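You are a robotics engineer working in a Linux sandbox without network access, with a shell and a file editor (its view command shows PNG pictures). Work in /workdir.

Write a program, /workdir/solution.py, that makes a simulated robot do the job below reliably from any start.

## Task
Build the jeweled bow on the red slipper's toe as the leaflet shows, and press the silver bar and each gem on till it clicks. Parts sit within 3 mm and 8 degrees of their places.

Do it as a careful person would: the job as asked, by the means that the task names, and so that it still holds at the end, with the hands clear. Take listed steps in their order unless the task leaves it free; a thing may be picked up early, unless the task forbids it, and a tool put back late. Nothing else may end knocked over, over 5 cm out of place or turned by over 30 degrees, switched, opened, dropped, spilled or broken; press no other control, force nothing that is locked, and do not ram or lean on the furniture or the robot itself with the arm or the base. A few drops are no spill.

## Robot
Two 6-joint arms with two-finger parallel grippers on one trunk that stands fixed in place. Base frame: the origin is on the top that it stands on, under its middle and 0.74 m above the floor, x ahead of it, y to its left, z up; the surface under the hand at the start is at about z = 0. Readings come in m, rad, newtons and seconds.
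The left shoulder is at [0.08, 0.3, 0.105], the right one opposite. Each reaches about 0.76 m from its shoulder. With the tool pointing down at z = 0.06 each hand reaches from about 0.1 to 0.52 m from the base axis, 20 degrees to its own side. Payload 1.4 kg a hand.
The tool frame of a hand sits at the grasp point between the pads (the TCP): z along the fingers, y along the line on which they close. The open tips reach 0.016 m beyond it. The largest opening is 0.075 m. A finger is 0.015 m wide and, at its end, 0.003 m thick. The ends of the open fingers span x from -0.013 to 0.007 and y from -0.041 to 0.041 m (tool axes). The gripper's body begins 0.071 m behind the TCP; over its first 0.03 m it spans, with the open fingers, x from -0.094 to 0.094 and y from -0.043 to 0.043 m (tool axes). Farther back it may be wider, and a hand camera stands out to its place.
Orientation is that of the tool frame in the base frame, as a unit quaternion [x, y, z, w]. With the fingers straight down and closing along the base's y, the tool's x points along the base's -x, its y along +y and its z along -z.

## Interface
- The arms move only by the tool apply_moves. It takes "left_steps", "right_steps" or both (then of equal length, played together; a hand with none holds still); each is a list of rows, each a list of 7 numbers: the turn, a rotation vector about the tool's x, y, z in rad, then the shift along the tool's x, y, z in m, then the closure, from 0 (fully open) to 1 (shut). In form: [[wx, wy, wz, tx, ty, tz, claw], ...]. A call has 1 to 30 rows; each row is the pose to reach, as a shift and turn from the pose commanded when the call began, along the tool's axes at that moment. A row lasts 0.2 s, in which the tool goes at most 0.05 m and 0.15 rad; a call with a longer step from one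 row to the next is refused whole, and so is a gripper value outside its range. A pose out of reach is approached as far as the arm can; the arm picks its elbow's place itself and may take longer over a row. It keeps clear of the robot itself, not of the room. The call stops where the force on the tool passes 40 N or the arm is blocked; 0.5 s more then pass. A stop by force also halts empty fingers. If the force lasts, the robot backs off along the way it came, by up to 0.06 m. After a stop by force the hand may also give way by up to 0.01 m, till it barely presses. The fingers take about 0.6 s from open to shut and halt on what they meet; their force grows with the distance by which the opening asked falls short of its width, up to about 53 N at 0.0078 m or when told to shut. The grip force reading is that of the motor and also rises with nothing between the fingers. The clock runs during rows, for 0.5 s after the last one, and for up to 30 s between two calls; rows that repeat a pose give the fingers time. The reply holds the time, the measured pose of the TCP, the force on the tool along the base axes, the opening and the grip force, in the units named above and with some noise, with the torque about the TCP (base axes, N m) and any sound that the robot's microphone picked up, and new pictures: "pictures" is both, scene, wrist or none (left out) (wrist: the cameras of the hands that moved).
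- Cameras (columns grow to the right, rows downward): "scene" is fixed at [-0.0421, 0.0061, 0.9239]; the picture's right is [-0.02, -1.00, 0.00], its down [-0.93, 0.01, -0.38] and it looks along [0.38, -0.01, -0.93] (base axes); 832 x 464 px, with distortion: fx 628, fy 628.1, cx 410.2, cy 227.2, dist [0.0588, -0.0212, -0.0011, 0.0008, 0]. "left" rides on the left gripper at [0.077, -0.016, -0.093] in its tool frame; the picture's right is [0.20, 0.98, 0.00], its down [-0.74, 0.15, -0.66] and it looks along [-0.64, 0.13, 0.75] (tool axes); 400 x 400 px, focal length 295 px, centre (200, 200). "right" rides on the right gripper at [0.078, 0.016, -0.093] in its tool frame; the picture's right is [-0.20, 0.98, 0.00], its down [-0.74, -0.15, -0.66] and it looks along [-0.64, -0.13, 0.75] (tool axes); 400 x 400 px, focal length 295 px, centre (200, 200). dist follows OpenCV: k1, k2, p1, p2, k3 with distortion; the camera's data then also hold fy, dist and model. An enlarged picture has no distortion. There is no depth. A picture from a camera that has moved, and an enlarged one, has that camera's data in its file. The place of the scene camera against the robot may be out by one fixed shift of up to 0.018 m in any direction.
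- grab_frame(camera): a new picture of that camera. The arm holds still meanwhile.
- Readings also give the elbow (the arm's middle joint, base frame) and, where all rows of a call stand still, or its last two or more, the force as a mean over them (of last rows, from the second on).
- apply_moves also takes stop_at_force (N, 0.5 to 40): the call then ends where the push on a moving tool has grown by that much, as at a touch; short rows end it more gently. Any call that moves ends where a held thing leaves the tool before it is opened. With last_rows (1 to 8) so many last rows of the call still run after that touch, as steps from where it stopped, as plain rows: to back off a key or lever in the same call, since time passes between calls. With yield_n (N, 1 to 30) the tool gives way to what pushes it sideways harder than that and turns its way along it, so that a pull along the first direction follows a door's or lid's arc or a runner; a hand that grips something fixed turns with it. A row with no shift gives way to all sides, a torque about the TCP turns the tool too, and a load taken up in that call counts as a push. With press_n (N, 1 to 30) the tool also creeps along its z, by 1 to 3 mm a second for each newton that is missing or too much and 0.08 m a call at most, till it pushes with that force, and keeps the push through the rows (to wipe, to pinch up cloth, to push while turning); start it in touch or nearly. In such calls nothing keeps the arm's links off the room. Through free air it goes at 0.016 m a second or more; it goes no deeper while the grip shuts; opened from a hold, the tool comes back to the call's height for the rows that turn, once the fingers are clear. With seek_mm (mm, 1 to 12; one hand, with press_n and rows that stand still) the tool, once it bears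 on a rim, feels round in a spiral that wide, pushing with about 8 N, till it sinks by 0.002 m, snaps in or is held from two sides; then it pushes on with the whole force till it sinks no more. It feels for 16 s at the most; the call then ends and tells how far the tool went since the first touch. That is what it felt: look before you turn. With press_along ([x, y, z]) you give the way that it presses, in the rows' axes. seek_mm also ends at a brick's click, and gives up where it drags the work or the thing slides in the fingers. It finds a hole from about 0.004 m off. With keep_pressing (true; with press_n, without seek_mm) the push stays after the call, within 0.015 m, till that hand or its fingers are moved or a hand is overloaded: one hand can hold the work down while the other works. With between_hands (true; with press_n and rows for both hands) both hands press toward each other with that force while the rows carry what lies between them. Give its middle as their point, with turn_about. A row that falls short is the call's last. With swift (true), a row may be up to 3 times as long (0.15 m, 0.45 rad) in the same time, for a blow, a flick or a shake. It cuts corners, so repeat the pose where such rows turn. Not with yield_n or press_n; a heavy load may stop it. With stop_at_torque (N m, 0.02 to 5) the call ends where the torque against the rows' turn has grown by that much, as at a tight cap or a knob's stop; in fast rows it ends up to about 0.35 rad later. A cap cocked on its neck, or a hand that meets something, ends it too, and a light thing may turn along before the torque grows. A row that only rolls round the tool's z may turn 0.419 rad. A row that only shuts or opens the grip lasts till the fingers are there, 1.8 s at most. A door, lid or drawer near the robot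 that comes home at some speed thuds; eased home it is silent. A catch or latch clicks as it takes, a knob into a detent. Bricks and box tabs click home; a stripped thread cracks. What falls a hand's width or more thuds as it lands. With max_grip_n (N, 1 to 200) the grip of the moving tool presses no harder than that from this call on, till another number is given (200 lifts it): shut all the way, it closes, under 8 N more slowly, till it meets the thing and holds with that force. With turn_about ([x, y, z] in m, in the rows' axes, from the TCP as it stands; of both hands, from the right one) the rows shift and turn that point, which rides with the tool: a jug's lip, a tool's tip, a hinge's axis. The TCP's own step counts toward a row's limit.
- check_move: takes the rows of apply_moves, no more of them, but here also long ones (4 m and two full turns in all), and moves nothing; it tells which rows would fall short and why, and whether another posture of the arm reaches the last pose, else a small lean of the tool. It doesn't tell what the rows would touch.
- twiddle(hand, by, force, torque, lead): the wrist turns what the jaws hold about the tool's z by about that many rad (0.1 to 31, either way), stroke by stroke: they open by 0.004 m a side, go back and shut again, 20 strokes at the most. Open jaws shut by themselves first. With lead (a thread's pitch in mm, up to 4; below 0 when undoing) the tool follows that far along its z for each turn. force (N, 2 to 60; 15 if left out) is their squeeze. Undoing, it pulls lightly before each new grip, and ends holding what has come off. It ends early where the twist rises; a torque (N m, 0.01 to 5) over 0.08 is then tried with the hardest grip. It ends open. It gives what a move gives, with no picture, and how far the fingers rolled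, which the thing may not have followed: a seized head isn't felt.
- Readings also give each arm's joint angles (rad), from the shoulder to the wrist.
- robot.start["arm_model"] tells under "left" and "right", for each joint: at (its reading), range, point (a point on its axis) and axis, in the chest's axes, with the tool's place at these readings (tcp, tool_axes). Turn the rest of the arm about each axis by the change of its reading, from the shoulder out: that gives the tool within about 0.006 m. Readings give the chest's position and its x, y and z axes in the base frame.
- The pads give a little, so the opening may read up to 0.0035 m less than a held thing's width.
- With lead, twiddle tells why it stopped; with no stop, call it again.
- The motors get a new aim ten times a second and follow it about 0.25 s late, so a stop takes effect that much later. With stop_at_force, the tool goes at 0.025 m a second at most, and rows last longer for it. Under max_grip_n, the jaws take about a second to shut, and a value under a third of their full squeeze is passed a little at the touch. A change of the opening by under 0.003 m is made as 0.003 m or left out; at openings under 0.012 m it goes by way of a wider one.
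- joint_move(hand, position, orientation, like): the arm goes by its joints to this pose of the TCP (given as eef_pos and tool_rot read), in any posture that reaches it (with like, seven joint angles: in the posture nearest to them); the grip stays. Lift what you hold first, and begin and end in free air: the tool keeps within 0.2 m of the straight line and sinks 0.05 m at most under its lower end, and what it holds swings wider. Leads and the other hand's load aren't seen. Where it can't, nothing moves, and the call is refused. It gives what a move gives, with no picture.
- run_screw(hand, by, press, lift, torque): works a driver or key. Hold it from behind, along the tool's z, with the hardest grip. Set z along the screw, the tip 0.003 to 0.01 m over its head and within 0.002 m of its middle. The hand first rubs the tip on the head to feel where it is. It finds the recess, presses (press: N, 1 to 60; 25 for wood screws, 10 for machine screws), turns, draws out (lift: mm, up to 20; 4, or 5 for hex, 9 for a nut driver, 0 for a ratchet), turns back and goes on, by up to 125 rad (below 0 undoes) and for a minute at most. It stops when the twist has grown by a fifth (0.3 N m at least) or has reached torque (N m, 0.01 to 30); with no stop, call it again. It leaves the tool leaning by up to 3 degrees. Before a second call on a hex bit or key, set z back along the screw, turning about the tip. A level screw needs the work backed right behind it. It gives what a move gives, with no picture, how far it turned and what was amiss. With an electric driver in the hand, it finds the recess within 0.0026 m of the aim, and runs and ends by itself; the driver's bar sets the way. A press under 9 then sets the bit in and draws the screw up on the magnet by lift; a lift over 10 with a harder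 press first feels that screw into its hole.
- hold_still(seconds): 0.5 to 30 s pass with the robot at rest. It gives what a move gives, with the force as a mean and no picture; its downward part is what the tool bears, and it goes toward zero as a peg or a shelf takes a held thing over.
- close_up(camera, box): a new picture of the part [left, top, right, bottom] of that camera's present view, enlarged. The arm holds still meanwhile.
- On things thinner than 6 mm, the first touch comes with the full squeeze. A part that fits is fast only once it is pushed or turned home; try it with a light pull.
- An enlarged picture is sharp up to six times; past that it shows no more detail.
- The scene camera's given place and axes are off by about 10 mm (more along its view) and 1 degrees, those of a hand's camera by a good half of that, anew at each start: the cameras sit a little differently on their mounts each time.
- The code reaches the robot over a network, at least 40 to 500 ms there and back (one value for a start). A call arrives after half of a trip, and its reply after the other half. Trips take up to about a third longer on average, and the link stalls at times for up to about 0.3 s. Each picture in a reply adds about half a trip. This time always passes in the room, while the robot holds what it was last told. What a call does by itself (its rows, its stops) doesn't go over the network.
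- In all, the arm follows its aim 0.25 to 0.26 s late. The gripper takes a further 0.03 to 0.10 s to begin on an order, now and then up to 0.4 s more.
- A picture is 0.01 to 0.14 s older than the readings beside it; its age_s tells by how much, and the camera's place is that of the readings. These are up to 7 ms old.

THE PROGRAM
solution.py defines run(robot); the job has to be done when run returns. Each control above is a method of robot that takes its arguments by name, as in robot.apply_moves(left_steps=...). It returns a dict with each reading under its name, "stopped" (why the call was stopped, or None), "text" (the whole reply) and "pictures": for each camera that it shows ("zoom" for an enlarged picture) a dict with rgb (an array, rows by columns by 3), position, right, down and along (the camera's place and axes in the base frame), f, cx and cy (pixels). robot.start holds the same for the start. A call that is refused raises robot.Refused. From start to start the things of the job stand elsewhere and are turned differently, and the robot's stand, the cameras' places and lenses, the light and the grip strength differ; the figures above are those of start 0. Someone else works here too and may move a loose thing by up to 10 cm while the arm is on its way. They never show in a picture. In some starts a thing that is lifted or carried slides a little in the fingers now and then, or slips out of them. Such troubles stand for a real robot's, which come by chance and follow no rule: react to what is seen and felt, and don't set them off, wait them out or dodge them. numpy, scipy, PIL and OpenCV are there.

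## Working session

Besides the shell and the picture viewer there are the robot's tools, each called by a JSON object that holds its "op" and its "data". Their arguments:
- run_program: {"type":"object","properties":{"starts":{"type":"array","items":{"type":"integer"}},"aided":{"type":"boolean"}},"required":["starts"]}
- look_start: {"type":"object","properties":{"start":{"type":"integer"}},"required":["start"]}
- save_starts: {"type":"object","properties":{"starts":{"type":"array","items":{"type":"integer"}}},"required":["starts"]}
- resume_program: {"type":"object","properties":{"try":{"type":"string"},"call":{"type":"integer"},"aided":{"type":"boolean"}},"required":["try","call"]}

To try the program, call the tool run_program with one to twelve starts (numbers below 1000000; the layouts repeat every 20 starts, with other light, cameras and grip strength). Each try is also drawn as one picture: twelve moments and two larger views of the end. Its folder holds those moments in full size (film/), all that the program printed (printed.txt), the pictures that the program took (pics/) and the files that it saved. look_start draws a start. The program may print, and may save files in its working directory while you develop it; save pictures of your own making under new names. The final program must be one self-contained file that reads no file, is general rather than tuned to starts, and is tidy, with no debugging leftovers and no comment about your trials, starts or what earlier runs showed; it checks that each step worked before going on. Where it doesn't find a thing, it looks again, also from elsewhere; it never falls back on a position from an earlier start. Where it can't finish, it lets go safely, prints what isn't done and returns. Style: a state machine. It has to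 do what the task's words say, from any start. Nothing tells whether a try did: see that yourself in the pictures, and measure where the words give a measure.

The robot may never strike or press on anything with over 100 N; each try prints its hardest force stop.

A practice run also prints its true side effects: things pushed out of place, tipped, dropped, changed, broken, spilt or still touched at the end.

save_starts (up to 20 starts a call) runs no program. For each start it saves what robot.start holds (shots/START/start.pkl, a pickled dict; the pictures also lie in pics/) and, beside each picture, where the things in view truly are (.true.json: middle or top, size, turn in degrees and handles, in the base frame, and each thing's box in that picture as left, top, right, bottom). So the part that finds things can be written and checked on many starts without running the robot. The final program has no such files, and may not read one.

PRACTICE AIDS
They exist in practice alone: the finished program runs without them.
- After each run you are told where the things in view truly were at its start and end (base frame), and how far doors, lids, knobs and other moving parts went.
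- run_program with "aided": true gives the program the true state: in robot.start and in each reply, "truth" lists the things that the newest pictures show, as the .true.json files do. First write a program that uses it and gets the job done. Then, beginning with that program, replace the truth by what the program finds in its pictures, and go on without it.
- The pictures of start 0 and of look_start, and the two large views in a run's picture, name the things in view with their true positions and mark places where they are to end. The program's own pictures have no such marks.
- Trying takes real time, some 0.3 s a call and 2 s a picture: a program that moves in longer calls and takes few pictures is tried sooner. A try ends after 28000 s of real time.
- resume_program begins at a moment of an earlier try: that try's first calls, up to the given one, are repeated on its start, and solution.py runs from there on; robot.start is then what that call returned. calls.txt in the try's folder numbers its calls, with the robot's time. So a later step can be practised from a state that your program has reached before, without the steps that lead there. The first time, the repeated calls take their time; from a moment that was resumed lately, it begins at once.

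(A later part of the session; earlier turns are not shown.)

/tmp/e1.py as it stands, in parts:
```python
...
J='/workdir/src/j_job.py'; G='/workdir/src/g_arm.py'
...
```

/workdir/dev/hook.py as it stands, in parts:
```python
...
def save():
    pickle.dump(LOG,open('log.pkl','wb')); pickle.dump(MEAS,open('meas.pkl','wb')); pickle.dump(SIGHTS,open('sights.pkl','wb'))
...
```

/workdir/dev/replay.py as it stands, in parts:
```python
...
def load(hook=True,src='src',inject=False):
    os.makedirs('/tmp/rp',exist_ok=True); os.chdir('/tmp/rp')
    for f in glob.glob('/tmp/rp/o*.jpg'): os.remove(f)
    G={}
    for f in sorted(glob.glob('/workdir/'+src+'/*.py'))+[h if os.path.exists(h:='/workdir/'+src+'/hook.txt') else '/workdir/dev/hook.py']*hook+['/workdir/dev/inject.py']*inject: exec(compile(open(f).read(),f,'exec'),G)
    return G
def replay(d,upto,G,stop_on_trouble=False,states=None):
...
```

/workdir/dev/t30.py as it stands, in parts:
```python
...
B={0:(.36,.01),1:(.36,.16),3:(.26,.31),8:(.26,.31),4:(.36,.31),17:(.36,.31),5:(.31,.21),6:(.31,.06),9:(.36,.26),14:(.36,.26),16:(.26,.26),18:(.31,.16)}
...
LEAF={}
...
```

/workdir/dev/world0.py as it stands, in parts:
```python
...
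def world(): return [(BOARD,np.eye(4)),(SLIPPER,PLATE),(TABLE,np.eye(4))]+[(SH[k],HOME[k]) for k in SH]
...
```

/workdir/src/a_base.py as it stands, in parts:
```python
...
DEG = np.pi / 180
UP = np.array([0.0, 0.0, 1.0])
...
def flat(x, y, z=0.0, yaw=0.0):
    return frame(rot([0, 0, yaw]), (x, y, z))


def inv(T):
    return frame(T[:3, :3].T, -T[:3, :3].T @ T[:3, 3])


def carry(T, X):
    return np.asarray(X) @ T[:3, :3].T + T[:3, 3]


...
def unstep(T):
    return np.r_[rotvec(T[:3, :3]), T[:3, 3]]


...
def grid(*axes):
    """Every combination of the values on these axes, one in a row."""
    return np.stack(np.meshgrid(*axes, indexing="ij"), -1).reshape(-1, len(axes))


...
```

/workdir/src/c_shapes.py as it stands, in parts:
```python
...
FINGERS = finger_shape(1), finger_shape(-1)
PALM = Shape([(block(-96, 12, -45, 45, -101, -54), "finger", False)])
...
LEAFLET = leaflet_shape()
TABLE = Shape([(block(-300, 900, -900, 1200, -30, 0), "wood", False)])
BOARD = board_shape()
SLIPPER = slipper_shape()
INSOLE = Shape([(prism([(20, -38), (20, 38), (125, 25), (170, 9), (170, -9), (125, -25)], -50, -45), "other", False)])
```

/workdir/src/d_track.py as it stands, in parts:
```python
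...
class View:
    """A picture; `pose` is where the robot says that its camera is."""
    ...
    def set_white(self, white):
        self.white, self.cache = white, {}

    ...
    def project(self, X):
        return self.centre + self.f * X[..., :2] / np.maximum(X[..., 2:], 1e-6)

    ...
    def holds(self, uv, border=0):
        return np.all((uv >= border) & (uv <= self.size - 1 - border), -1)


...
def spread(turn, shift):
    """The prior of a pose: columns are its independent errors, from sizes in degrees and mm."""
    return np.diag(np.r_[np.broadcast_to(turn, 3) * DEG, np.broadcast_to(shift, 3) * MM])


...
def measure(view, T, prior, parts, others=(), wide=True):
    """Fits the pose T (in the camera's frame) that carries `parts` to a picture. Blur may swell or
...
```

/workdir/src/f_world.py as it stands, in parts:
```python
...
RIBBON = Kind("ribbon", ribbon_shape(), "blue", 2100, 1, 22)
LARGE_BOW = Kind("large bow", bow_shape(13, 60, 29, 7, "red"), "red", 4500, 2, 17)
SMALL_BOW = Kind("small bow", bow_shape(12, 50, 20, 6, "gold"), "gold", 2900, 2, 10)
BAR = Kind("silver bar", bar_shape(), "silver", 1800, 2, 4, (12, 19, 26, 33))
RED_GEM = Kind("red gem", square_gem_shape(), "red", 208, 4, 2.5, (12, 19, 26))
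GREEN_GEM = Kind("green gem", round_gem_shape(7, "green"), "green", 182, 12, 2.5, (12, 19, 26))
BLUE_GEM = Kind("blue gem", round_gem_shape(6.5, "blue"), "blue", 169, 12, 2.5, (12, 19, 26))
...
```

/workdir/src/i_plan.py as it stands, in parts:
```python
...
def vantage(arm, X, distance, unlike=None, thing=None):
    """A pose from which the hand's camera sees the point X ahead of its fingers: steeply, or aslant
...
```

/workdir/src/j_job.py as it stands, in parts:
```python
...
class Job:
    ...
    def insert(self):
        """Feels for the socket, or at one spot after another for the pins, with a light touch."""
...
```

```bash
cd /workdir && cat src/g_arm.py
```

```text
# ---------------------------------------------------------------- one arm

def edge_points(shape, spacing):
    """Points along a shape's edges."""
    points = [np.linspace(a, b, int(np.linalg.norm(b - a) / spacing) + 2) for a, b in shape.ends]
    points = np.vstack(points)
    return points[np.unique(np.round(points / (0.7 * spacing)), axis=0, return_index=True)[1]]


def finger_points():
    """Points that fill the outline of the finger on the side of +y."""
    points = []
    for z in (16, 14, 12, 10, 8, 6, 1, -5, -12, -22, -34, -45, -53):
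        a, b, inner, outer = (np.interp(-z, -FINGER_CUTS[:, 0], c) for c in FINGER_CUTS.T[1:])
        points.append(grid(np.linspace(a, b, 4 if z > 8 else 6), [inner, outer], [z]))
    return np.vstack(points) * MM


FINGER_POINTS = finger_points()
FINGER_MARGIN = np.interp(FINGER_POINTS[:, 2], [-0.02, 0.004], [0.003, 0])
PALM_POINTS = grid(np.linspace(-92, 8, 6), np.linspace(-40, 40, 4), [-60, -95]) * MM
OPENING = 0.075
TIP = 0.016
HOVER = 0.03

# What makes the true tool differ from the readings: the stand (6), the joints' zeros (6), their
# sag under the hand's weight (6) and their play (6), the tool's seat (6), and a rest (6) that
# holds only near one posture.
ERROR_MEAN = np.r_[np.zeros(12), 0, 0.02, 0.02, 0.2, 0.05, 0, np.array([2.7, 0.6, 0.2, 0.5, 1, 1.1]) * MM,
                   np.zeros(12)]
ERROR_SIZE = np.r_[0.015, 0.015, 0.025, 0.015, 0.015, 0.006, [0.025] * 6, 1e-6, 0.04, 0.04, 0.1, 0.1, 0.05,
                   np.array([1.2, 0.6, 0.6, 0.8, 1, 1]) * MM, [0.006] * 3, [0.0015] * 3,
                   [0.002] * 3, [0.0005] * 3]
DEAD_BAND = np.array([6, 12, 14, 12, 8, 10]) * MM
SHIVER = np.array([15, 21, 21, 24, 24, 21]) * MM
STIFFNESS = np.array([80, 80, 80, 10, 10, 10])
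TOUCH = 3.5


class Arm:
    """Moves one hand by true poses in the board's frame; it learns its own errors from its camera."""

    def __init__(self, robot, side, world):
        self.robot, self.side, self.world = robot, side, world
        self.chain = Chain(robot.start, side)
        self.unlearn()
        self.slack = np.zeros(6)
        self.read(robot.start)
        self.aim, self.opening = self.reading, OPENING
        self.posture = self.q
        self.mount = inv(self.reading) @ View(robot.start["pictures"][side]).pose
        self.white = np.ones(3)
        self.held = self.grip = self.other = self.sound = None
        self.ready = False
        inward = unit((self.foot() - self.pose()[:3, 3]) * [1, 1, 0])
        self.rest = self.raised(shifted(self.pose(), 0.09 * inward), 0.19)[0]

    # ----- readings and the true pose

    def read(self, reply):
        get = lambda key: reply[f"{self.side}_{key}"]
        self.reading = frame(Rotation.from_quat(get("tool_rot")).as_matrix(), get("eef_pos"))
        self.q = self.chain.inverse(self.reading)
        self.width = get("width")

    def clicked(self):
        """Whether the last sound was that of a part going home."""
        return self.sound in ("snap", "click")

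    def stand(self):
        about = frame(None, self.chain.base)
        return self.world.base @ about @ step(self.errors[:6]) @ inv(about)

    def foot(self):
        return carry(self.stand(), self.chain.base)

    def sag(self, q):
        return -self.chain.jacobian(q, carry(self.chain.forward(q), [-0.04, 0, -0.13]))[5]

    def bend(self, q):
        e = self.errors
        return e[6:12] + e[12:18] * self.sag(q) - e[18:24] * self.slack

    def seat(self):
        return step(self.errors[24:30] + self.errors[30:])

    def pose(self, q=None):
        q = self.q if q is None else q
        return self.stand() @ self.chain.forward(q + self.bend(q)) @ self.seat()

    def camera(self):
        return self.pose() @ self.mount

    def joints(self, T):
        """The readings at which the tool truly is at T; for a stack of poses, roughly."""
        true = self.chain.inverse(inv(self.stand()) @ T @ inv(self.seat()))
        q = true - self.bend(self.q)
        return true - self.bend(q) if q.ndim == 1 and np.isfinite(q).all() else q

    def room(self, q, spare=0.3):
        """How far the nearest joint is from its stop, with some to spare at the elbow; negative out of reach."""
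        room = np.minimum(q - self.chain.range[:, 0], self.chain.range[:, 1] - q)
        room[..., 2] -= spare
        return np.nan_to_num(room.min(-1), nan=-1.0)

    def sensitivity(self):
        """How the errors move the camera, in its own axes."""
        flange = self.chain.forward(self.q) @ self.mount
        J = np.kron(np.eye(2), flange[:3, :3].T) @ self.chain.jacobian(self.q, flange[:3, 3])
        tool = adjoint(inv(self.mount))
        stand = adjoint(inv(flange) @ frame(None, self.chain.base))
        return np.hstack([stand, J, J * self.sag(self.q), -J * self.slack, tool, tool])

    def unlearn(self):
        self.errors, self.doubt = ERROR_MEAN.copy(), np.diag(ERROR_SIZE ** 2)
        self.doubt[[3, 4], [3, 4]] += self.world.doubt ** 2

    def forget(self):
        """Lets the part of the errors fade that holds only near the last posture."""
        keep = np.r_[np.ones(30), np.full(6, np.exp(-np.abs(self.q - self.posture).sum() / 0.8 - 0.05))]
        self.errors *= keep
        self.doubt = self.doubt * np.outer(keep, keep) + np.diag((1 - keep ** 2) * ERROR_SIZE ** 2)
        self.posture = self.q

    def learn(self, camera, information):
        """Takes in a measured pose of the camera."""
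        H = self.sensitivity()
        floor = np.diag(np.r_[[0.001] * 3, [0.0002] * 3] ** 2)
        S = H @ self.doubt @ H.T + floor
        gain = self.doubt @ H.T @ np.linalg.solve(np.eye(6) + information @ S, information)
        before = self.errors
        for _ in range(2):
            self.errors = before + gain @ (unstep(inv(self.camera()) @ camera) + H @ (self.errors - before))
        self.doubt = self.doubt - gain @ H @ self.doubt
        self.doubt = (self.doubt + self.doubt.T) / 2

    # ----- the arm's own bulk

    def balls(self, q, T, opening, without=()):
        """Balls that fill the hand at T, what it holds, the wrist and the forearm."""
        finger = FINGER_POINTS + [0, opening / 2, 0]
        lens = carry(self.mount, [0, 0, -0.012])
        groups = [(finger, FINGER_MARGIN), (finger * [1, -1, 1], FINGER_MARGIN), (PALM_POINTS, 0.006), ([lens], 0.022),
                  (np.linspace(lens, [-0.02, 0, -0.125], 5), 0.01), ([[-0.044, 0, -0.13]], 0.04)]
        if self.held and self.held not in without:
            groups.append((carry(self.grip, edge_points(self.held.shape, 0.006)), 0))
        groups = [(carry(T, X), r) for X, r in groups]
        axis, point = self.chain.axes(q)
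        wrist = carry(self.chain.forward(q), self.chain.wrist)
        links = np.vstack([wrist + 0.06 * axis[4], np.linspace(point[3], point[2], 6)])
        groups.append((carry(T @ inv(self.chain.forward(q)), links), 0.042))
        return np.vstack([X for X, _ in groups]), np.concatenate([np.broadcast_to(r, len(X)) for X, r in groups])

    def trunk(self, q):
        """Balls that fill the foot and the upper arm."""
        point = self.chain.axes(q)[1]
        return carry(self.stand(), np.vstack([np.linspace(self.chain.base * [1, 1, 0], point[1], 4),
                                              np.linspace(point[1], point[2], 8)]))

    def clearance(self, path, opening=None, without=()):
        """How near the arm comes to anything in each of these postures, with the other one at rest."""
        opening = self.width if opening is None else opening
        sets = [self.balls(q, self.pose(q), opening, without) for q in path]
        X, radius = np.array([s[0] for s in sets]), sets[0][1]
        gaps = self.world.clearance(X, radius, without)
        other = self.other.balls(self.other.rest, self.other.pose(self.other.rest), OPENING)[0]
        post = carry(self.world.base, np.linspace([0, 0, 0], [-0.06, 0, 0.4], 8))
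        fixed = np.vstack([other[::7], other[-15:], self.other.trunk(self.other.rest), post])
        for k, q in enumerate(path):
            own = np.linalg.norm(X[k, :-6, None] - self.trunk(q), axis=2).min(1) - radius[:-6] - 0.043
            near = np.linalg.norm(X[k, :, None] - fixed, axis=2).min(1) - radius - 0.06
            gaps[k] = min(gaps[k], own.min(), near.min())
        return gaps

    # ----- moving

    def play(self, path, opening=None, **options):
        """Sends postures as rows. Returns the last reply."""
        self.opening = self.opening if opening is None else opening
        claw = float(np.clip(1 - self.opening / OPENING, 0, 1))
        for first in range(0, len(path), 30):
            some, before = path[first:first + 30], self.q
            poses = [self.chain.forward(q) for q in some]
            rows = [[*map(float, unstep(inv(self.aim) @ T)), claw] for T in poses]
            wanted = {k: v for k, v in options.items() if k != "pictures" or first + 30 >= len(path)}
            reply = self.robot.apply_moves(**{f"{self.side}_steps": rows}, **wanted)
            self.read(reply)
            self.sound = [self.sound, *re.findall("snap|click|pop", str(reply.get("heard")))][-1]
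            self.aim = self.reading if reply["stopped"] else poses[-1]
            for q, band in [(q, DEAD_BAND) for q in some if not reply["stopped"]] + [(self.q, 0)]:
                moved = np.clip(before, q - band, q + band) - before
                self.slack = np.clip(self.slack + moved * (np.abs(moved) > 0.0015) / 0.002, -1, 1)
                before = before + moved
            if reply["stopped"]:
                break
        return reply

    def sweep(self, corners, pace=1.0):
        """Rows through these postures, easing in and out at each."""
        path = []
        for a, b in zip(corners, corners[1:]):
            poses = [self.chain.forward(q) for q in np.linspace(a, b, 4)]
            length, turn = np.sum([apart(A, B) for A, B in zip(poses, poses[1:])], 0)
            rows = int(max(length / 0.028, turn / 0.085, np.abs(b - a).max() / 0.085) / pace) + 2
            path += [a + (b - a) * (1 - np.cos(np.pi * k / rows)) / 2 for k in range(1, rows + 1)]
        return path

    def aimed(self):
        return self.chain.inverse(self.aim)

    def raised(self, T, height):
        """A posture above T, leaning outward as far as the wrist needs."""
        T = lifted(T, max(height - T[2, 3], 0))
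        across = np.cross(unit((T[:3, 3] - self.foot()) * [1, 1, 0]), UP)
        q = self.joints(np.array([frame(rot(across * a) @ T[:3, :3], T[:3, 3]) for a in np.arange(0, 1, 0.08)]))
        good = np.flatnonzero(self.room(q) > 0.03)
        return [q[good[0]]] if len(good) else []

    def route(self, goal, opening):
        """Postures on a way to the goal that keeps clear of everything; at worst the hand goes to
        its place of rest and rolls there."""
        start, ends = self.q, (self.pose(), self.pose(goal))
        need = min(0.014, 0.8 * self.clearance([start, goal], opening).min() - 0.0006)
        ways = [[]]
        outward = [(T[:3, 3] - self.foot()) * [1, 1, 0] for T in ends]
        handy = [shifted(T, max(0.75 * np.linalg.norm(d), 0.23) * unit(d) - d) for T, d in zip(ends, outward)]
        for height in (0.09, 0.125, 0.16, 0.2):
            up, over = (self.raised(T, height) for T in ends)
            back, near = (self.raised(T, height) for T in handy)
            ways += [up, over, up + over, back + over, up + near, back + near, up + back + near + over]
        home = [np.r_[self.rest[:5], q[5]] for q in (start, goal)]
        ways += [self.raised(ends[0], height) + home + self.raised(ends[1], height) for height in (0.125, 0.2)]
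        best = None
        for way in ways:
            corners = [start] + way + [goal]
            gap = 1.0
            for a, b in zip(corners, corners[1:]):
                steps = int(max(apart(self.chain.forward(a), self.chain.forward(b))[0] / 0.02,
                                np.abs(b - a).max() / 0.15)) + 3
                gap = min(gap, self.clearance(np.linspace(a, b, steps), opening).min())
                if best and gap < best[0]:
                    break
            if best is None or gap > best[0]:
                best = gap, corners
            if gap >= need:
                break
        if best[0] < min(need, 0.003):
            raise Trouble(f"the {self.side} arm has no free way")
        return best[1]

    def reach(self, T):
        q = self.joints(T)
        if self.room(q, 0.1) < 0:
            raise Trouble(f"the {self.side} arm cannot reach there")
        return q

    def allowed(self, T):
        """Whether the robot lets the hand go straight to T without meeting its own body."""
        row = [*map(float, unstep(inv(self.aim) @ self.chain.forward(self.reach(T)))), 0.5]
        return "body" not in self.robot.check_move(**{f"{self.side}_steps": [row]})["text"]

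    def go(self, path, opening=None, **options):
        reply = self.play(list(path), opening, **options)
        if reply["stopped"]:
            raise Trouble(f"the {self.side} arm was stopped: {reply['stopped']}")
        return reply

    def travel(self, T, opening=None, **options):
        """Goes to T by a free way. A nearly stretched arm needs more time to arrive."""
        goal = self.reach(T)
        corners = self.route(goal, max(self.width, opening or 0))
        reply = self.go(self.sweep([self.aimed()] + corners[1:]) + [goal], opening, **options)
        lagging = apart(self.aim, self.reading)[0] > 0.009
        return self.go([goal] * 4, **options) if lagging else reply

    def park(self):
        if np.abs(self.q - self.rest).max() > 0.15:
            self.travel(self.pose(self.rest))

    def straight(self, T, pace, hold):
        """Postures on the straight line to T, at about `pace` metres a row."""
        A, B = self.aim, self.chain.forward(self.reach(T))
        length, turn = apart(A, B)
        rows = int(max(length / pace, turn / 0.04)) + 1
        shares = (1 - np.cos(np.pi * np.minimum(np.arange(1, rows + hold + 1) / rows, 1))) / 2
        path = self.chain.inverse(np.array([between(A, B, s) for s in shares]))
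        if not np.isfinite(path).all():
            raise Trouble(f"the {self.side} arm cannot reach there")
        return self.within(path)

    def within(self, path):
        return np.clip(path, self.chain.range[:, 0] + 0.004, self.chain.range[:, 1] - 0.004)

    def line(self, T, pace=0.008, opening=None, **options):
        return self.go(self.straight(T, pace, 1), opening, **options)

    def withdraw(self):
        """Backs away from what is near: straight up, unless another way is freer."""
        T, best = self.pose(), (-np.inf, None)
        for way in unit([UP, -T[:3, 2]] + [(*c, h) for h in (1.5, 0.5) for c in COMPASS[::4]]):
            path = self.joints(np.array([shifted(T, way * HOVER * s) for s in (0.15, 0.35, 0.65, 1)]))
            if self.room(path, 0.15).min() > 0:
                merit = np.minimum(self.clearance(path), 0.002).mean() + 0.002 * way[2]
                best = max(best, (merit, shifted(T, way * HOVER)), key=lambda item: item[0])
        if best[1] is not None:
            self.line(best[1], 0.005)

    def get_clear(self):
        if self.clearance([self.q])[0] < 0.008:
            self.withdraw()

    def shivering(self, path, fade=9):
        """Adds a shiver that dies away, which frees the joints from their friction and centres
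        their play. It is signed so as to move the fingertips least."""
        shivers = grid(*[(1, -1)] * 6) * SHIVER
        J = self.chain.jacobian(self.q, carry(self.reading, [0, 0, TIP]))[3:]
        shiver = shivers[np.linalg.norm(shivers @ J.T, axis=1).argmin()]
        left = np.arange(len(path))[::-1]
        return self.within(path + np.outer((-1.0) ** left * np.minimum(left / fade, 1), shiver))

    def settle(self, T, pace=0.005, touching=False, **options):
        """Goes straight to T and comes to rest there exactly."""
        self.slack = np.zeros(6)
        reply = self.go(self.shivering(self.straight(T, pace, 9)), **options)
        self.slack = np.zeros(6)
        if not touching and reply[f"{self.side}_wrist_force"][2] < TOUCH + 1:
            miss = apart(self.aim, self.reading)[0] ** 2
            self.aim = between(self.aim, self.reading, miss / (miss + 0.0012 ** 2))
        return reply

    def set_fingers(self, opening):
        return self.go([self.aimed()] * 2, opening)

    def bearing(self, q, X, force):
        """The posture to aim at so that the tool's point X, resting at q, pushes with that force."""
        J = self.chain.jacobian(q, carry(self.chain.forward(q), X))[3:]
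        return q + J.T @ (force @ self.stand()[:3, :3]) / STIFFNESS

    def feel(self, T, X):
        """Rubs once in a small circle about the pose T while the tool's point X bears down lightly."""
        circle = [(0.0007 * np.cos(a), 0.0007 * np.sin(a), 0) for a in np.linspace(0, 2 * np.pi, 9)]
        path = [self.bearing(self.reach(shifted(T, d)), X, -TOUCH * min(k / 3, 1) * UP)
                for k, d in enumerate(circle, 1)]
        self.go(self.shivering(path + path[-1:] * 2, 3))
        self.slack = np.zeros(6)

    def press(self, X, way, pushes):
        """Pushes with the tool's point X, harder step by step, till there is a click; then eases off."""
        touch = self.q
        for force in pushes:
            if self.clicked():
                break
            a, b = self.aimed(), self.bearing(self.q, X, force * way)
            if self.play(list(self.shivering([a + (b - a) * min(k / 4, 1) for k in range(1, 8)])))["stopped"]:
                break
        eased = self.joints(lifted(self.pose(touch), -0.002)) if self.clicked() else touch
        self.go(self.sweep([self.aimed(), eased], 0.7))

    # ----- seeing

    def view_of(self, picture):
        view = View(picture)
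        view.set_white(self.white)
        return view

    def hand(self):
        """The hand and what it holds, in the camera's frame."""
        parts = hand_parts(self.width) + ([(self.held.shape, self.grip)] if self.held else [])
        return [(shape, inv(self.mount) @ T) for shape, T in parts]

    def around(self, without=()):
        """All that the camera should see, in its frame."""
        T = inv(self.camera())
        return [(shape, T @ P) for shape, P in self.world.scene(without)] + self.hand()

    def close_up(self, view, X, margin=1.25):
        """An enlarged picture of these points of the camera's frame."""
        uv = np.clip(view.project(X), 0, view.size)
        side = int(np.clip(margin * np.ptp(uv, axis=0).max(), 67, view.size.min()))
        corner = np.clip((uv.min(0) + uv.max(0) - side) / 2, 0, view.size - side).astype(int)
        box = [int(v) for v in (*corner, *(corner + side))]
        return self.view_of(self.robot.close_up(camera=self.side, box=box)["pictures"]["zoom"])

    def find_fingers(self):
        """Measures where the camera truly sits, from the fingers at two openings."""
        prior = spread(0.6, 6)
        for k, opening in enumerate((OPENING, 0.025)):
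            picture = self.play([self.aimed()] * 4, opening, pictures="wrist")["pictures"][self.side]
            view = View(picture)
            if k == 0:
                self.mount = inv(self.reading) @ view.pose
            fit = measure(view, inv(self.mount), prior, hand_parts(self.width))
            if fit.share < 0.5:
                raise Trouble(f"the {self.side} camera does not show its fingers")
            self.mount = inv(fit.T)
            prior = np.linalg.cholesky(np.linalg.inv(np.linalg.inv(prior @ prior.T) + fit.information / 2))

    def look(self, reply=None, without=()):
        """Takes a picture and corrects the arm's errors by the board's and slipper's outlines."""
        reply = reply or self.robot.grab_frame(camera=self.side)
        view = self.view_of(reply["pictures"][self.side])
        self.forget()
        camera, H = self.camera(), self.sensitivity()
        prior = adjoint(camera) @ np.linalg.cholesky(H @ self.doubt @ H.T)
        fit = follow_board(view, inv(camera), 1.3 * prior, self.world.scene(without), self.hand())
        view.located = fit.share > (0.6 if self.ready else 0.7) and fit.points >= 30
        if view.located:
            back, self.white = adjoint(inv(fit.T)), view.white
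            self.learn(inv(fit.T), back.T @ fit.information @ back)
        return view
```

```bash
cd /workdir && cat dev/t48.py | head -30; cat > dev/t51.py <<'EOF'
# leaflet fit on stored hand looks
import sys; sys.path.insert(0,'/workdir/dev')
from t30 import *
SH=dict(INSOLE=INSOLE,BOARD=BOARD,TABLE=TABLE,SLIPPER=SLIPPER,LEAFLET=LEAFLET,PALM=PALM,F0=FINGERS[0],F1=FINGERS[1],RIBBON=RIBBON.shape,LARGE_BOW=LARGE_BOW.shape,SMALL_BOW=SMALL_BOW.shape,BAR=BAR.shape,RED_GEM=RED_GEM.shape,GREEN_GEM=GREEN_GEM.shape,BLUE_GEM=BLUE_GEM.shape)
def mkview(d):
    v=View.__new__(View); v.rgb=d['rgb'].astype(np.float32); v.f=d['f']; v.centre=d['centre']; v.size=np.array(v.rgb.shape[1::-1]); v.level=float(np.median(v.rgb)); v.set_white(d['white']); return v
R=[]
for d in sorted(glob.glob('/workdir/runs/04[4-7]_start*')):
    s=int(d.split('start')[1])
    if s%20 not in LEAF or s==2203: continue
    M=pickle.load(open(d+'/meas.pkl','rb')); n=0
    for k,m in M.items():
        if m['tag']!='look': continue
        v=mkview(m['views'][0]); T=m['out']
        X=carry(T@LEAF[s%20],grid([0],np.linspace(-.2,.2,41),[0])); uv=v.project(X)
        vis=(v.holds(uv,5)&(uv[:,1]<170)&(X[:,2]>.05)).sum()
        if vis<8: continue
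        others=[(SH[n_],T@P) for n_,P in m['parts']]+[(SH[n_],P) for n_,P in m['others'] if n_!='LEAFLET']
        f=measure(v,T@flat(.155,0),spread((0,0,3),(15,60,0)),[(LEAFLET,np.eye(4))],others)
        L=inv(T)@f.T; le=unstep(inv(LEAF[s%20])@L)
        mid=carry(inv(T),X[v.holds(uv,5)].mean(0)); 
        R.append((s,k,vis,f.share,f.points,le[3]*1e3,le[4]*1e3,le[2]/DEG,carry(inv(L),mid)[0]*1e3)); n+=1
        if n==4: break
R=np.array(R); np.save('/tmp/t51.npy',R); print(len(R))
np.set_printoptions(precision=2,threshold=10000)
for r in R[np.argsort(R[:,3]-12/np.maximum(R[:,4],1))]: print('%d o%03d vis %d sh %.2f %d  err %.0f %.0f %.1f  there %.1f'%tuple(r))
EOF
time python3 dev/t51.py | awk '{printf "%s | ", $0} NR%3==0{print ""}'
```

```text
import sys; sys.path.insert(0,'/workdir/dev')
from lib import *
import re,collections,inspect
SH=dict(INSOLE=INSOLE,BOARD=BOARD,TABLE=TABLE,SLIPPER=SLIPPER,LEAFLET=LEAFLET,PALM=PALM,F0=FINGERS[0],F1=FINGERS[1],RIBBON=RIBBON.shape,LARGE_BOW=LARGE_BOW.shape,SMALL_BOW=SMALL_BOW.shape,BAR=BAR.shape,RED_GEM=RED_GEM.shape,GREEN_GEM=GREEN_GEM.shape,BLUE_GEM=BLUE_GEM.shape)
def mk(v):
    V=View.__new__(View); V.rgb=v['rgb'].astype(np.float32); V.f=v['f']; V.centre=v['centre']; V.size=np.array(V.rgb.shape[1::-1]); V.set_white(v['white']); return V
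MODE=[0]
_lik=Outline.likeness
def likeness(self,jump):
    like=_lik(self,jump)
    if MODE[0] and jump.shape[1]!=900:
        beside=sample(self.view.features(2.0),self.u[:,None]+np.array([[-5],[5]])*self.n[:,None])[...,:3]-1/3
        hue=TINT[np.c_[self.inner,self.outer]]-1/3
        depth=np.sum(beside*hue,(1,2))/np.maximum(np.sum(hue*hue,(1,2)),1e-6)
        gain=np.where((self.weight[:,3]==0)&(depth>0.12),1/np.clip(depth/0.8,0.35,1),1)
        like=like*gain[:,None]
    return like
Outline.likeness=likeness
D=collections.defaultdict(list)
for f in sorted(sum((glob.glob('/workdir/runs/%s*/meas.pkl'%r) for r in sys.argv[1:]),[])):
    M=pickle.load(open(f,'rb'))
    for k,m in M.items():
        if m['tag'] not in('stack','held'): continue
        V=mk(m['views'][0]); parts=[(SH[n],T) for n,T in m['parts']]; others=[(SH[n],T) for n,T in m['others']]
        r=[]
        for MODE[0] in (0,1):
            r.append(measure(V,m['T'],m['prior'],parts,others))
        d=unstep(inv(r[0].T)@r[1].T)
        D[m['tag'],m['parts'][0][0]].append((r[0].share,r[1].share,np.linalg.norm(d[3:])*1e3,np.linalg.norm(d[:3])/DEG,f.split('/')[-2][:3]+'/'+f.split('/')[-2][9:],k))
for k in sorted(D):
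99 | 2003 o017 vis 8 sh 0.00 0  err 10 -12 -1.0  there -7.6 | 2006 o065 vis 39 sh 0.00 0  err 8 -61 1.0  there -6.7 | 
2028 o039 vis 11 sh 0.00 0  err -6 11 1.0  there 5.5 | 2101 o036 vis 19 sh 0.12 2  err -7 26 2.0  there 7.4 | 2205 o095 vis 18 sh 0.40 58  err 3 -131 0.6  there -2.3 | 
2125 o092 vis 17 sh 0.47 59  err 3 -131 -0.0  there -3.2 | 2118 o017 vis 8 sh 0.57 48  err 3 83 -0.1  there -2.6 | 2028 o031 vis 11 sh 0.49 94  err 2 1 -0.0  there -1.6 | 
2105 o092 vis 9 sh 0.51 93  err 3 -130 0.0  there -2.9 | 2112 o045 vis 9 sh 0.75 41  err 3 51 -0.3  there -2.8 | 2108 o030 vis 11 sh 0.55 137  err 2 1 -0.1  there -1.9 | 
2101 o017 vis 10 sh 0.60 108  err 3 -8 0.4  there -3.7 | 2001 o017 vis 9 sh 0.61 99  err 2 -9 0.5  there -3.2 | 2201 o017 vis 10 sh 0.61 110  err 3 -8 0.3  there -3.3 | 
2118 o060 vis 9 sh 0.66 79  err 1 106 0.2  there -1.1 | 2023 o017 vis 10 sh 0.62 110  err 2 -7 -0.4  there -1.1 | 2208 o031 vis 16 sh 0.61 130  err 5 2 -0.3  there -4.0 | 
2112 o061 vis 22 sh 0.67 81  err 3 -10 -0.2  there -3.2 | 2208 o029 vis 9 sh 0.69 74  err 1 41 -0.2  there -1.2 | 2028 o033 vis 16 sh 0.65 127  err 5 2 -0.3  there -4.3 | 
2206 o032 vis 8 sh 0.71 99  err 3 -6 -0.3  there -1.8 | 2202 o066 vis 12 sh 0.76 78  err 2 -12 -0.6  there -1.2 | 2125 o011 vis 9 sh 0.83 57  err 2 -131 0.0  there -1.6 | 
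2105 o011 vis 8 sh 0.76 84  err 3 -120 0.3  there -1.9 | 2113 o017 vis 10 sh 0.72 130  err 2 -8 -0.0  there -2.1 | 2028 o017 vis 9 sh 0.75 101  err 3 -4 -0.4  there -1.6 | 
2108 o017 vis 9 sh 0.73 124  err 3 -5 -0.6  there -1.2 | 2113 o051 vis 18 sh 0.75 109  err 1 50 0.3  there -1.6 | 2100 o052 vis 14 sh 0.74 136  err 1 -70 -0.1  there -1.5 | 
2113 o055 vis 18 sh 0.75 114  err 1 50 0.3  there -1.6 | 2001 o028 vis 14 sh 0.75 128  err 2 -13 0.4  there -2.5 | 2003 o066 vis 26 sh 0.73 182  err 1 6 -0.1  there -1.5 | 
2112 o017 vis 9 sh 0.74 146  err 2 -8 -0.1  there -1.8 | 2007 o044 vis 16 sh 0.82 80  err 2 7 0.0  there -1.5 | 2020 o063 vis 13 sh 0.76 140  err 3 -131 -0.1  there -2.9 | 
2200 o058 vis 16 sh 0.77 135  err 1 -88 -0.3  there -1.6 | 2205 o011 vis 9 sh 0.85 82  err 2 -108 0.1  there -1.3 | 2020 o061 vis 28 sh 0.81 138  err 2 -128 -0.1  there -2.5 | 
2103 o017 vis 8 sh 0.83 121  err 2 -4 -0.4  there -1.0 | 2101 o028 vis 15 sh 0.82 133  err 2 -13 0.4  there -2.7 | 2103 o011 vis 8 sh 0.86 101  err 1 5 -0.0  there -1.3 | 
2019 o011 vis 10 sh 0.84 119  err 2 8 -0.2  there -2.5 | 2018 o053 vis 28 sh 0.82 140  err 3 83 0.2  there -3.7 | 2119 o011 vis 9 sh 0.84 120  err 2 8 0.0  there -2.2 | 
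2103 o055 vis 10 sh 0.84 135  err -0 -9 -0.1  there -0.1 | 2118 o058 vis 12 sh 0.90 84  err 1 66 0.2  there -1.4 | 2201 o028 vis 15 sh 0.86 122  err 2 -12 0.5  there -2.3 | 
2205 o028 vis 10 sh 0.87 109  err 1 -132 0.3  there -1.2 | 2101 o030 vis 10 sh 0.84 175  err 3 -9 0.5  there -3.3 | 2001 o030 vis 12 sh 0.84 176  err 2 -5 0.4  there -2.7 | 
2020 o011 vis 9 sh 0.88 142  err 2 7 -0.2  there -2.6 | 2014 o011 vis 9 sh 0.90 110  err 2 7 -0.1  there -1.7 | 2023 o011 vis 9 sh 0.91 106  err 2 5 -0.0  there -1.6 | 
2108 o034 vis 12 sh 0.88 149  err 4 1 0.0  there -4.2 | 2206 o011 vis 10 sh 0.89 135  err 2 8 0.1  there -1.4 | 2119 o058 vis 10 sh 0.91 113  err 2 -45 -0.3  there -2.0 | 
2201 o044 vis 16 sh 0.97 74  err 4 27 0.2  there -4.1 | 2102 o070 vis 14 sh 0.92 118  err 2 16 -0.5  there -2.0 | 2007 o011 vis 8 sh 0.94 99  err 2 4 0.3  there -0.9 | 
2100 o011 vis 9 sh 0.91 136  err 2 7 0.1  there -1.9 | 2109 o011 vis 10 sh 0.91 137  err 1 7 0.0  there -1.4 | 2006 o011 vis 8 sh 0.92 132  err 2 7 -0.0  there -1.6 | 
2114 o011 vis 9 sh 0.94 107  err 2 6 -0.2  there -2.3 | 2018 o051 vis 14 sh 0.94 107  err 2 64 0.2  there -2.2 | 2019 o068 vis 10 sh 0.94 103  err 2 -45 -0.4  there -2.2 | 
2202 o028 vis 9 sh 0.93 125  err 2 -10 -0.7  there -1.6 | 2200 o011 vis 9 sh 0.92 145  err 2 6 0.1  there -2.0 | 2201 o030 vis 17 sh 0.91 172  err 3 -6 0.5  there -3.3 | 
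2209 o011 vis 10 sh 0.93 140  err 2 7 0.1  there -1.7 | 2107 o011 vis 8 sh 0.97 97  err 2 4 0.4  there -0.8 | 2112 o030 vis 10 sh 0.95 118  err 2 -18 -0.0  there -1.8 | 
2210 o011 vis 8 sh 1.00 80  err 2 5 -0.2  there -2.2 | 2018 o028 vis 8 sh 1.00 84  err 3 83 0.1  there -3.2 | 2009 o011 vis 9 sh 0.97 108  err 2 5 0.2  there -1.6 | 
2106 o011 vis 9 sh 0.96 122  err 2 6 0.1  there -1.7 | 2003 o068 vis 15 sh 0.94 149  err -2 -16 -0.0  there 1.6 | 2113 o053 vis 20 sh 0.93 192  err 1 51 0.5  there -1.4 | 
2018 o017 vis 8 sh 0.98 108  err 3 -20 -0.0  there -2.8 | 2003 o082 vis 21 sh 1.00 95  err 2 -12 -0.2  there -1.9 | 2102 o072 vis 10 sh 0.97 140  err 1 -7 -0.5  there 0.4 | 
2105 o028 vis 8 sh 0.98 124  err 2 -131 -0.1  there -2.2 | 2102 o028 vis 10 sh 1.00 108  err 2 -5 -0.6  there -1.7 | 2014 o059 vis 9 sh 0.99 117  err 2 -36 -0.4  there -1.6 | 
2100 o054 vis 9 sh 1.00 110  err 0 -87 -0.1  there -0.6 | 2200 o060 vis 9 sh 1.00 112  err 1 -89 -0.0  there -0.7 | 2114 o055 vis 10 sh 1.00 117  err 3 -36 -0.3  there -2.6 | 
2125 o028 vis 10 sh 1.00 118  err 2 -131 0.0  there -1.9 | 2107 o036 vis 13 sh 1.00 119  err 1 -17 0.1  there -1.1 | 2007 o042 vis 13 sh 1.00 126  err 1 -17 0.4  there -0.5 | 
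2019 o070 vis 9 sh 1.00 141  err 2 8 -0.3  there -2.5 | 2206 o058 vis 14 sh 1.00 148  err 2 -60 -0.1  there -1.8 | 2210 o033 vis 13 sh 1.00 153  err 1 -44 -0.4  there -0.7 | 
2006 o054 vis 12 sh 1.00 153  err 2 -61 -0.1  there -1.7 | 2023 o051 vis 28 sh 1.00 156  err 2 -12 -0.2  there -2.0 | 2019 o033 vis 14 sh 1.00 160  err 3 -45 -0.2  there -2.7 | 
2106 o053 vis 14 sh 1.00 160  err 2 -61 -0.1  there -1.9 | 2103 o053 vis 14 sh 1.00 161  err 1 -12 -0.2  there -1.1 | 2007 o033 vis 14 sh 1.00 169  err 1 -17 0.2  there -1.4 | 
2023 o053 vis 14 sh 1.00 172  err -1 -10 -0.1  there 1.2 | 
real	0m19.366s
user	0m27.823s
sys	0m0.816s
```

```bash
cd /workdir && cat dev/dist.py | head -30; python3 - <<'EOF'
import sys; sys.path.insert(0,'/workdir/dev')
from t30 import *
P={}
for d in glob.glob('/workdir/shots/*/pics/*.true.json'):
    s=int(d.split('/')[3])%20
    for t in json.load(open(d))['things']:
        if 'gem' in t['name']: P[s,round(t['centre'][0]-B[s][0],3),round(t['centre'][1]-B[s][1],3)]=t['name']
A=np.array(list(P)); print(len(A)); print('x range',A[:,1].min(),A[:,1].max(),'y',A[:,2].min(),A[:,2].max())
for k in sorted(P):
    if k[1]>.1: print(k,P[k], (LEAF[k[0]][:2,3]*1e3).round() if k[0] in LEAF else '')
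EOF
```

```text
# things that jumped while no hand was near, and slides in the fingers
import sys,pickle,glob,re,numpy as np
for d in sum((sorted(glob.glob(p)) for p in sys.argv[1:]),[]):
    L=pickle.load(open(d+'/log.pkl','rb')); st=pickle.load(open(d+'/start.pkl','rb'))
    if 'truth' not in st: continue
    seq=[(0,st)]+[(e['n'],e['reply']) for e in L]
    B=[t for _,r in seq for t in r.get('truth') or [] if 'board' in t['name']][0]['centre']; B=np.array([B[0],B[1],0])
    known=[]; hands=[]; out=[]
    for n,r in seq:
        if 'left_eef_pos' in r: hands.append((n,np.array([r['left_eef_pos'],r['right_eef_pos']])))
        for t in r.get('truth') or []:
            key=t['name']+'%d'%round(max(t['size'])*1e3); c=np.array(t['centre'])
            if any(k==key and np.linalg.norm(c-p)<.004 for k,p,_ in known): continue
            near=min([np.linalg.norm(h-c,axis=1).min() for m,h in hands[-3:]] or [9])
            if n and near>.05 and c[2]<.06: out.append('#%d %s %s y%.0f t%.0f'%(n,key,((c-B)*1e3).round().astype(int),t['yaw'],t['tilt']))
            known.append((key,c,n))
    print(d,'; '.join(out))
    for l in open(d+'/trace.txt'):
        m=re.match(r'\s+held (o\d+) ([\d.]+) \d+ moved \[(.*?)\]',l)
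        if m:
            v=np.array(m[3].split(),float)
            if float(m[2])>.7 and (np.abs(v[:3]).max()>2.5 or np.abs(v[3:5]).max()>5): print('    ',l.strip()[:110])
100
x range -0.167 0.151 y -0.339 0.171
(0, 0.111, 0.065) round gem [158.  87.]
(0, 0.117, -0.262) round gem [158.  87.]
(1, 0.104, -0.088) square gem [155. -27.]
(3, 0.109, 0.071) round gem [145.  12.]
(4, 0.136, -0.164) square gem 
(7, 0.116, -0.213) round gem [164.  17.]
(8, 0.147, -0.189) square gem [161. -11.]
(13, 0.151, -0.087) round gem [159. -50.]
(15, 0.141, 0.171) round gem 
(15, 0.148, -0.059) square gem 
(18, 0.117, -0.159) round gem [165. -83.]
```

```bash
cd /workdir && tail -22 runs/047_start2208/trace.txt | cut -c1-160; grep -A3 REVIEW runs/04[4-7]_start2*{03,23,28,08}/trace.txt | cut -c1-170; cat > dev/t52.py <<'EOF'
import sys; sys.path.insert(0,'/workdir/dev')
from replay import *
G=load(src='keep/src_044'); J=replay('runs/047_start2208',10000,G); globals().update({k:v for k,v in G.items() if not k.startswith('__')})
X=J.world.plate[:3,3]+UP*.025
for d in (.15,.17,.19,.21,.23,.25,.28):
    print(d,[ (lambda v: v and round(v[0],1))(vantage(a,X,d)) for a in J.arms])
pickle.dump(None,open('/tmp/x','wb'))
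EOF
time python3 dev/t52.py 2>&1 | tail -12
```

```text
INSERT step 8 #221 t 516
   settle #222 l to [-61.25 -36.66 110.28] off [ 0.43  0.52  0.23 -0.1  -0.24  0.33] F [-0.3  0.6 -0.9] w 11.2 
   settle #223 l to [-61.25 -36.66 106.28] off [ 0.6  -0.97  0.44 -0.26  0.08  0.33] F [0.4 0.5 0.1] w 11.2 
PRESS step 8 #223 t 522
     push #224 [-1.19  0.25 -1.29  0.14  0.23  0.22] F [ 1.6 -1.7 10.3] w 11.2  
     push #225 [-1.75  0.14 -2.97  0.05  0.47  0.38] F [ 1.5 -3.  17.8] w 11.2  snap
     push #226 [-0.69  0.16 -1.59  0.22 -0.01  0.22] F [-1.1  0.5 -0.9] w 11.2  
RELEASE step 8 #226 t 527
   line #228 l to [-61.24 -37.57 129.63] off [ 0.25 -0.27 -2.08 -0.2  -0.23 -0.12] F [-2.3 -1.3 -2.5] w 20.3 
REVIEW step 9 #228 t 530
FINISH step 9 #228 t 530
   travel #229 l to [ 44.34 -14.07 193.43] off [-2.37 -1.54 -0.14  0.09 -0.03 -0.52] F [-3.  -0.5 -2.5] w 20.3 
ribbon True [-81.25   0.03  64.5 ]
large bow True [-61.25   0.13  70.5 ]
small bow True [-61.25   0.13  77.  ]
silver bar True [-61.25   0.13  84.  ]
red gem True [-61.25   0.13  91.75]
green gem True [-61.34  19.53  91.75]
green gem True [-61.16 -19.27  91.75]
blue gem True [-61.43  37.33  91.75]
blue gem True [-61.08 -37.07  91.75]
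END step 9 calls 229 pics 78 t 535.2 cpu 41 real 1238
runs/044_start2003/trace.txt:REVIEW step 9 #215 t 516
runs/044_start2003/trace.txt-   travel #217 l to [-91.86 -15.07 173.07] off [ 0.49 -0.77  1.44 -0.21 -0.02 -0.73] F [0.2 1.3 1.9] w 50.3 
runs/044_start2003/trace.txt-   look o082 left 0.87 197 moved [ 0.3  -0.55  0.21 -0.1  -0.09 -0.06] 
runs/044_start2003/trace.txt-FINISH step 9 #218 t 524
--
runs/045_start2103/trace.txt:REVIEW step 9 #193 t 455
runs/045_start2103/trace.txt-   travel #195 l to [-105.74   -9.28  177.7 ] off [ 2.6   2.25  2.81  0.67 -0.59  0.41] F [ 2.1 -0.8  2.7] w 50.4 
runs/045_start2103/trace.txt-   look o069 left 0.94 236 moved [-0.15 -0.07  0.2   0.31  0.03 -0.07] 
runs/045_start2103/trace.txt-FINISH step 9 #196 t 465
--
runs/047_start2203/trace.txt:REVIEW step 9 #222 t 509
runs/047_start2203/trace.txt-   travel #224 l to [-90.67 -11.9  176.22] off [ 1.7  -1.85  1.57 -0.11 -0.24 -0.99] F [1.7 0.1 1.2] w 50.3 
runs/047_start2203/trace.txt-   look o076 left 0.92 229 moved [ 0.56 -0.63  0.29  0.01 -0.21 -0.28] 
runs/047_start2203/trace.txt-FINISH step 9 #225 t 517
--
runs/044_start2023/trace.txt:REVIEW step 9 #203 t 543
runs/044_start2023/trace.txt-   travel #205 l to [-77.82 -12.47 185.6 ] off [ 3.09 -0.02  3.49 -0.16 -0.78 -0.3 ] F [0.9 2.  2. ] w 50.4 
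runs/044_start2023/trace.txt-   look o065 left 0.98 246 moved [ 0.99 -0.5   0.41 -0.08  0.07 -0.14] 
runs/044_start2023/trace.txt-FINISH step 9 #206 t 552
--
runs/044_start2028/trace.txt:REVIEW step 9 #239 t 548
runs/044_start2028/trace.txt-   travel #240 l to [-96.59 -10.87 174.4 ] off [ 1.86 -1.59  0.64 -0.16 -0.23 -0.47] F [ 0.6 -1.   1.6] w 50.2 
runs/044_start2028/trace.txt-   look o089 left 0.86 213 moved [-0.56 -0.78  0.54 -0.12 -0.41 -0.05] 
runs/044_start2028/trace.txt-FINISH step 9 #241 t 555
--
runs/045_start2108/trace.txt:REVIEW step 9 #233 t 637
runs/045_start2108/trace.txt-   travel #234 l to [-89.86   3.11 181.22] off [ 0.59  0.59 -2.87  0.45  0.4  -0.85] F [ 0.6 -2.6 -2.2] w 50.2 
runs/045_start2108/trace.txt-   look o081 left 0.96 225 moved [-0.08 -0.23  0.26  0.07 -0.03 -0.04] 
runs/045_start2108/trace.txt-FINISH step 9 #235 t 642
--
runs/047_start2208/trace.txt:REVIEW step 9 #228 t 530
runs/047_start2208/trace.txt-FINISH step 9 #228 t 530
runs/047_start2208/trace.txt-   travel #229 l to [ 44.34 -14.07 193.43] off [-2.37 -1.54 -0.14  0.09 -0.03 -0.52] F [-3.  -0.5 -2.5] w 20.3 
runs/047_start2208/trace.txt-ribbon True [-81.25   0.03  64.5 ]
Not done: a red gem does not show in its seat
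Not done: a green gem does not show in its seat
Not done: a green gem does not show in its seat
Not done: a blue gem does not show in its seat
Not done: a blue gem does not show in its seat
0.15 [np.float64(1.5), None]
0.17 [np.float64(2.4), None]
0.19 [np.float64(4.2), None]
0.21 [None, None]
0.23 [None, None]
0.25 [None, np.float64(7.8)]
0.28 [None, np.float64(7.4)]
real	0m39.921s
user	1m6.745s
sys	0m1.904s
```

```bash
cd /workdir && grep -n "green gem" runs/047_start2209/trace.txt | head -30; awk '/THINK step 5/,/THINK step 7/' runs/047_start2209/trace.txt | grep -v "travel\|look o" | cut -c1-170 | head -70
```

```text
2:   noticed green gem [-78.38 -80.95  19.78]
3:   noticed green gem [ -60.   -301.08    6.  ]
167:   gem_pose green gem 1 mid [-74.86 -87.51  17.85] tilt 0 az 0 miss 0.21 lead 0.46
168:   thing o038 green gem 0.92 186 moved [-0.06  0.08  0.01  0.02  0.01 -0.87] at [-74.93 -87.43  17.86] tilt 0 yaw -1
174:   thing o040 green gem 0.95 156 moved [ 0.01 -0.18  0.01  0.    0.02 -0.11] at [-74.92 -87.61  17.86] tilt 0 yaw -1
204:   gem_pose green gem 1 mid [ -67.66 -271.52   17.85] tilt 0 az 0 miss 0.20 lead 0.56
205:   thing o048 green gem 0.89 165 moved [ 0.06 -0.09  0.01 -0.02  0.02  0.22] at [ -67.6  -271.61   17.86] tilt 0 yaw 5
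211:   gem_pose green gem 2 mid [ -67.88 -272.     18.52] tilt 0 az 0 miss 0.20 lead 0.52
212:   thing o050 green gem 0.95 206 moved [-0.16 -0.3   0.01  0.02 -0.02  0.26] at [ -68.04 -272.3    17.86] tilt 0 yaw 5
319:green gem True [-61.34  17.93  91.75]
320:green gem True [-61.64 -20.87  91.75]
THINK step 5 #108 t 256
   plan left cost 0.0 tool x [-0.24  0.97  0.  ] z [-0.  0. -1.] open 24 seat x [-0.01 -1.    0.  ] 0.9s
APPROACH step 5 #108 t 256
   thing o040 green gem 0.95 156 moved [ 0.01 -0.18  0.01  0.    0.02 -0.11] at [-74.92 -87.61  17.86] tilt 0 yaw -1
PICK step 5 #111 t 260
   settle #112 l to [-74.91 -87.62  44.41] off [-0.57  0.69 -0.39 -0.08 -0.01  0.1 ] F [-1.4  0.9 -0.3] w 23.6 
   settle #113 l to [-74.91 -87.62  32.41] off [ 0.75  0.06 -0.47  0.17 -0.06  0.1 ] F [ 1.4 -0.9  0.7] w 23.6 
   line #115 l to [-74.91 -87.62  62.41] off [-1.72  1.48 -6.24  0.72  0.72  0.09] F [ 1.  -0.1 -1.6] w 12.2 
BRING step 5 #115 t 271
ALIGN step 5 #117 t 281
   settle #118 l to [-62.84  20.14 115.27] off [ 0.68  0.2  -0.44  0.08  0.02  0.04] F [0.7 0.1 0.5] w 12.2 
   held o042 0.70 110 moved [-0.77  0.07 -0.53 -0.01 -0.1   0.65] at [-0.92  0.07 19.74]
   held o043 0.72 116 moved [-0.37 -0.06 -1.12  0.14 -0.15  0.91] at [-0.52 -0.06 19.15]
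   stack o044 0.87 201 plate [-62.86   0.34  -0.52]
INSERT step 5 #120 t 284
   settle #121 l to [-62.63  18.9  109.75] off [-0.02 -0.67 -0.23 -0.   -0.14  0.04] F [-2.6 -0.2 -1.3] w 12.2 
   settle #122 l to [-62.63  18.9  105.75] off [ 1.11  0.79  0.17  0.23 -0.05  0.2 ] F [2.1 0.4 0.9] w 12.2 
PRESS step 5 #122 t 291
     push #123 [-1.33  0.88 -1.97  0.39  0.41 -0.13] F [-0.5  0.1 11. ] w 12.2  
     push #124 [-2.2  -0.09 -3.25  0.4   0.56 -0.4 ] F [-0.3  1.4 18.5] w 12.2  
     push #125 [-4.38 -0.17 -6.64  0.63  1.44 -0.34] F [ 2.3  1.  23.9] w 12.2  
     push #126 [-0.17 -0.38 -1.21  0.24  0.09 -0.28] F [ 0.  -0.9  0. ] w 12.2  
EXAMINE step 5 #126 t 299
   stack o046 0.75 175 plate [-61.54   0.23  -0.75]
RELEASE step 5 #128 t 299
   #129 HEARD snap STOPPED None w 21.3
   line #130 l to [-61.78  19.71 129.27] off [-0.19 -0.08 -3.5  -0.    0.23  0.05] F [ 1.1 -0.6 -0.5] w 21.3 
LOCATE step 6 #130 t 303
   gem_pose green gem 1 mid [ -67.66 -271.52   17.85] tilt 0 az 0 miss 0.20 lead 0.56
   thing o048 green gem 0.89 165 moved [ 0.06 -0.09  0.01 -0.02  0.02  0.22] at [ -67.6  -271.61   17.86] tilt 0 yaw 5
THINK step 6 #132 t 308
   plan left cost 0.0 tool x [ 0.64  0.77 -0.  ] z [-0. -0. -1.] open 24 seat x [0.01 1.   0.  ] 0.8s
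APPROACH step 6 #132 t 308
   gem_pose green gem 2 mid [ -67.88 -272.     18.52] tilt 0 az 0 miss 0.20 lead 0.52
   thing o050 green gem 0.95 206 moved [-0.16 -0.3   0.01  0.02 -0.02  0.26] at [ -68.04 -272.3    17.86] tilt 0 yaw 5
PICK step 6 #136 t 318
   settle #137 l to [ -68.05 -272.31   44.41] off [-1.66 -0.61  0.04  0.1  -0.06 -0.22] F [-0.6  1.4 -1.4] w 23.3 
   settle #138 l to [ -68.05 -272.31   32.41] off [ 0.7  -0.36  1.54 -0.26 -0.1   0.03] F [0.2 1.3 0.2] w 23.3 
   settle #139 l to [ -68.05 -272.31   44.41] off [-0.84  2.25 -2.96  0.7   0.24  0.04] F [-1.   0.7 -1.4] w 23.3 
   settle #140 l to [ -68.05 -272.31   31.34] off [ 0.58 -1.23  2.86 -0.72 -0.19 -0.23] F [-0.8  1.1 -0.2] w 23.3 
   settle #141 l to [ -68.05 -272.31   44.41] off [ 0.48 -0.9   0.72 -0.31  0.   -0.07] F [ 0.8 -1.8 -1. ] w 23.3 
   settle #142 l to [ -68.05 -272.31   30.08] off [ 0.98 -1.34  4.12 -0.61 -0.15  0.03] F [-0.9  1.5 -0.1] w 23.3 
   line #144 l to [ -68.05 -272.31   62.41] off [ 0.32 -0.63 -6.32  0.41  0.49  0.04] F [ 0.1  0.3 -0.9] w 12.2 
BRING step 6 #144 t 342
ALIGN step 6 #145 t 345
   settle #146 l to [-61.81 -19.83 117.58] off [-0.   -0.64 -0.86 -0.47 -0.03 -0.04] F [-2.9  0.9 -1.5] w 12.2 
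   held o052 0.71 107 moved [-0.36  0.21 -0.58  0.08  0.1   0.97] at [ 0.45  0.21 22.  ]
   held o053 0.70 108 moved [ 0.12  0.06 -1.29  0.28 -0.07  1.19] at [ 0.93  0.06 21.29]
   stack o054 0.87 202 plate [-61.65   0.1   -0.37]
INSERT step 6 #148 t 348
   settle #149 l to [-62.01 -19.57 112.  ] off [ 0.95 -0.66  0.64 -0.47 -0.24  0.01] F [2.1 0.  0.1] w 12.2 
   settle #150 l to [-62.01 -19.57 112.  ] off [ 0.58 -1.14 -0.54 -0.22 -0.16  0.17] F [-0.5  0.8 -0.3] w 12.2 
   settle #151 l to [-62.01 -19.57 108.  ] off [ 0.21 -0.84 -0.14 -0.31 -0.08  0.01] F [-0.6  0.3 -0.8] w 12.2 
PRESS step 6 #151 t 357
     push #152 [-0.69 -0.41 -1.75 -0.22  0.41  0.07] F [ 0.2 -0.5 10.2] w 12.2  
     push #153 [-0.94  0.18 -3.34 -0.31  0.49  0.22] F [-0.6 -1.4 16.4] w 12.2  snap
     push #154 [ 0.32  1.08 -1.67 -0.06  0.1   0.22] F [ 3.3 -2.7  2.6] w 12.2  
RELEASE step 6 #154 t 363
   line #156 l to [-61.58 -19.52 130.59] off [-0.46  0.55 -5.44  0.2   0.34  0.  ] F [-1.8 -0.1 -1.6] w 21.3 
LOCATE step 7 #156 t 366
   gem_pose blue gem 1 mid [ 9.36 87.01 17.85] tilt 0 az 0 miss 0.24 lead 0.43
   thing o056 blue gem 0.96 211 moved [-0.14 -0.03  0.    0.01  0.01 -0.01] at [ 9.22 86.97 17.85] tilt 0 yaw 20
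THINK step 7 #158 t 372
```

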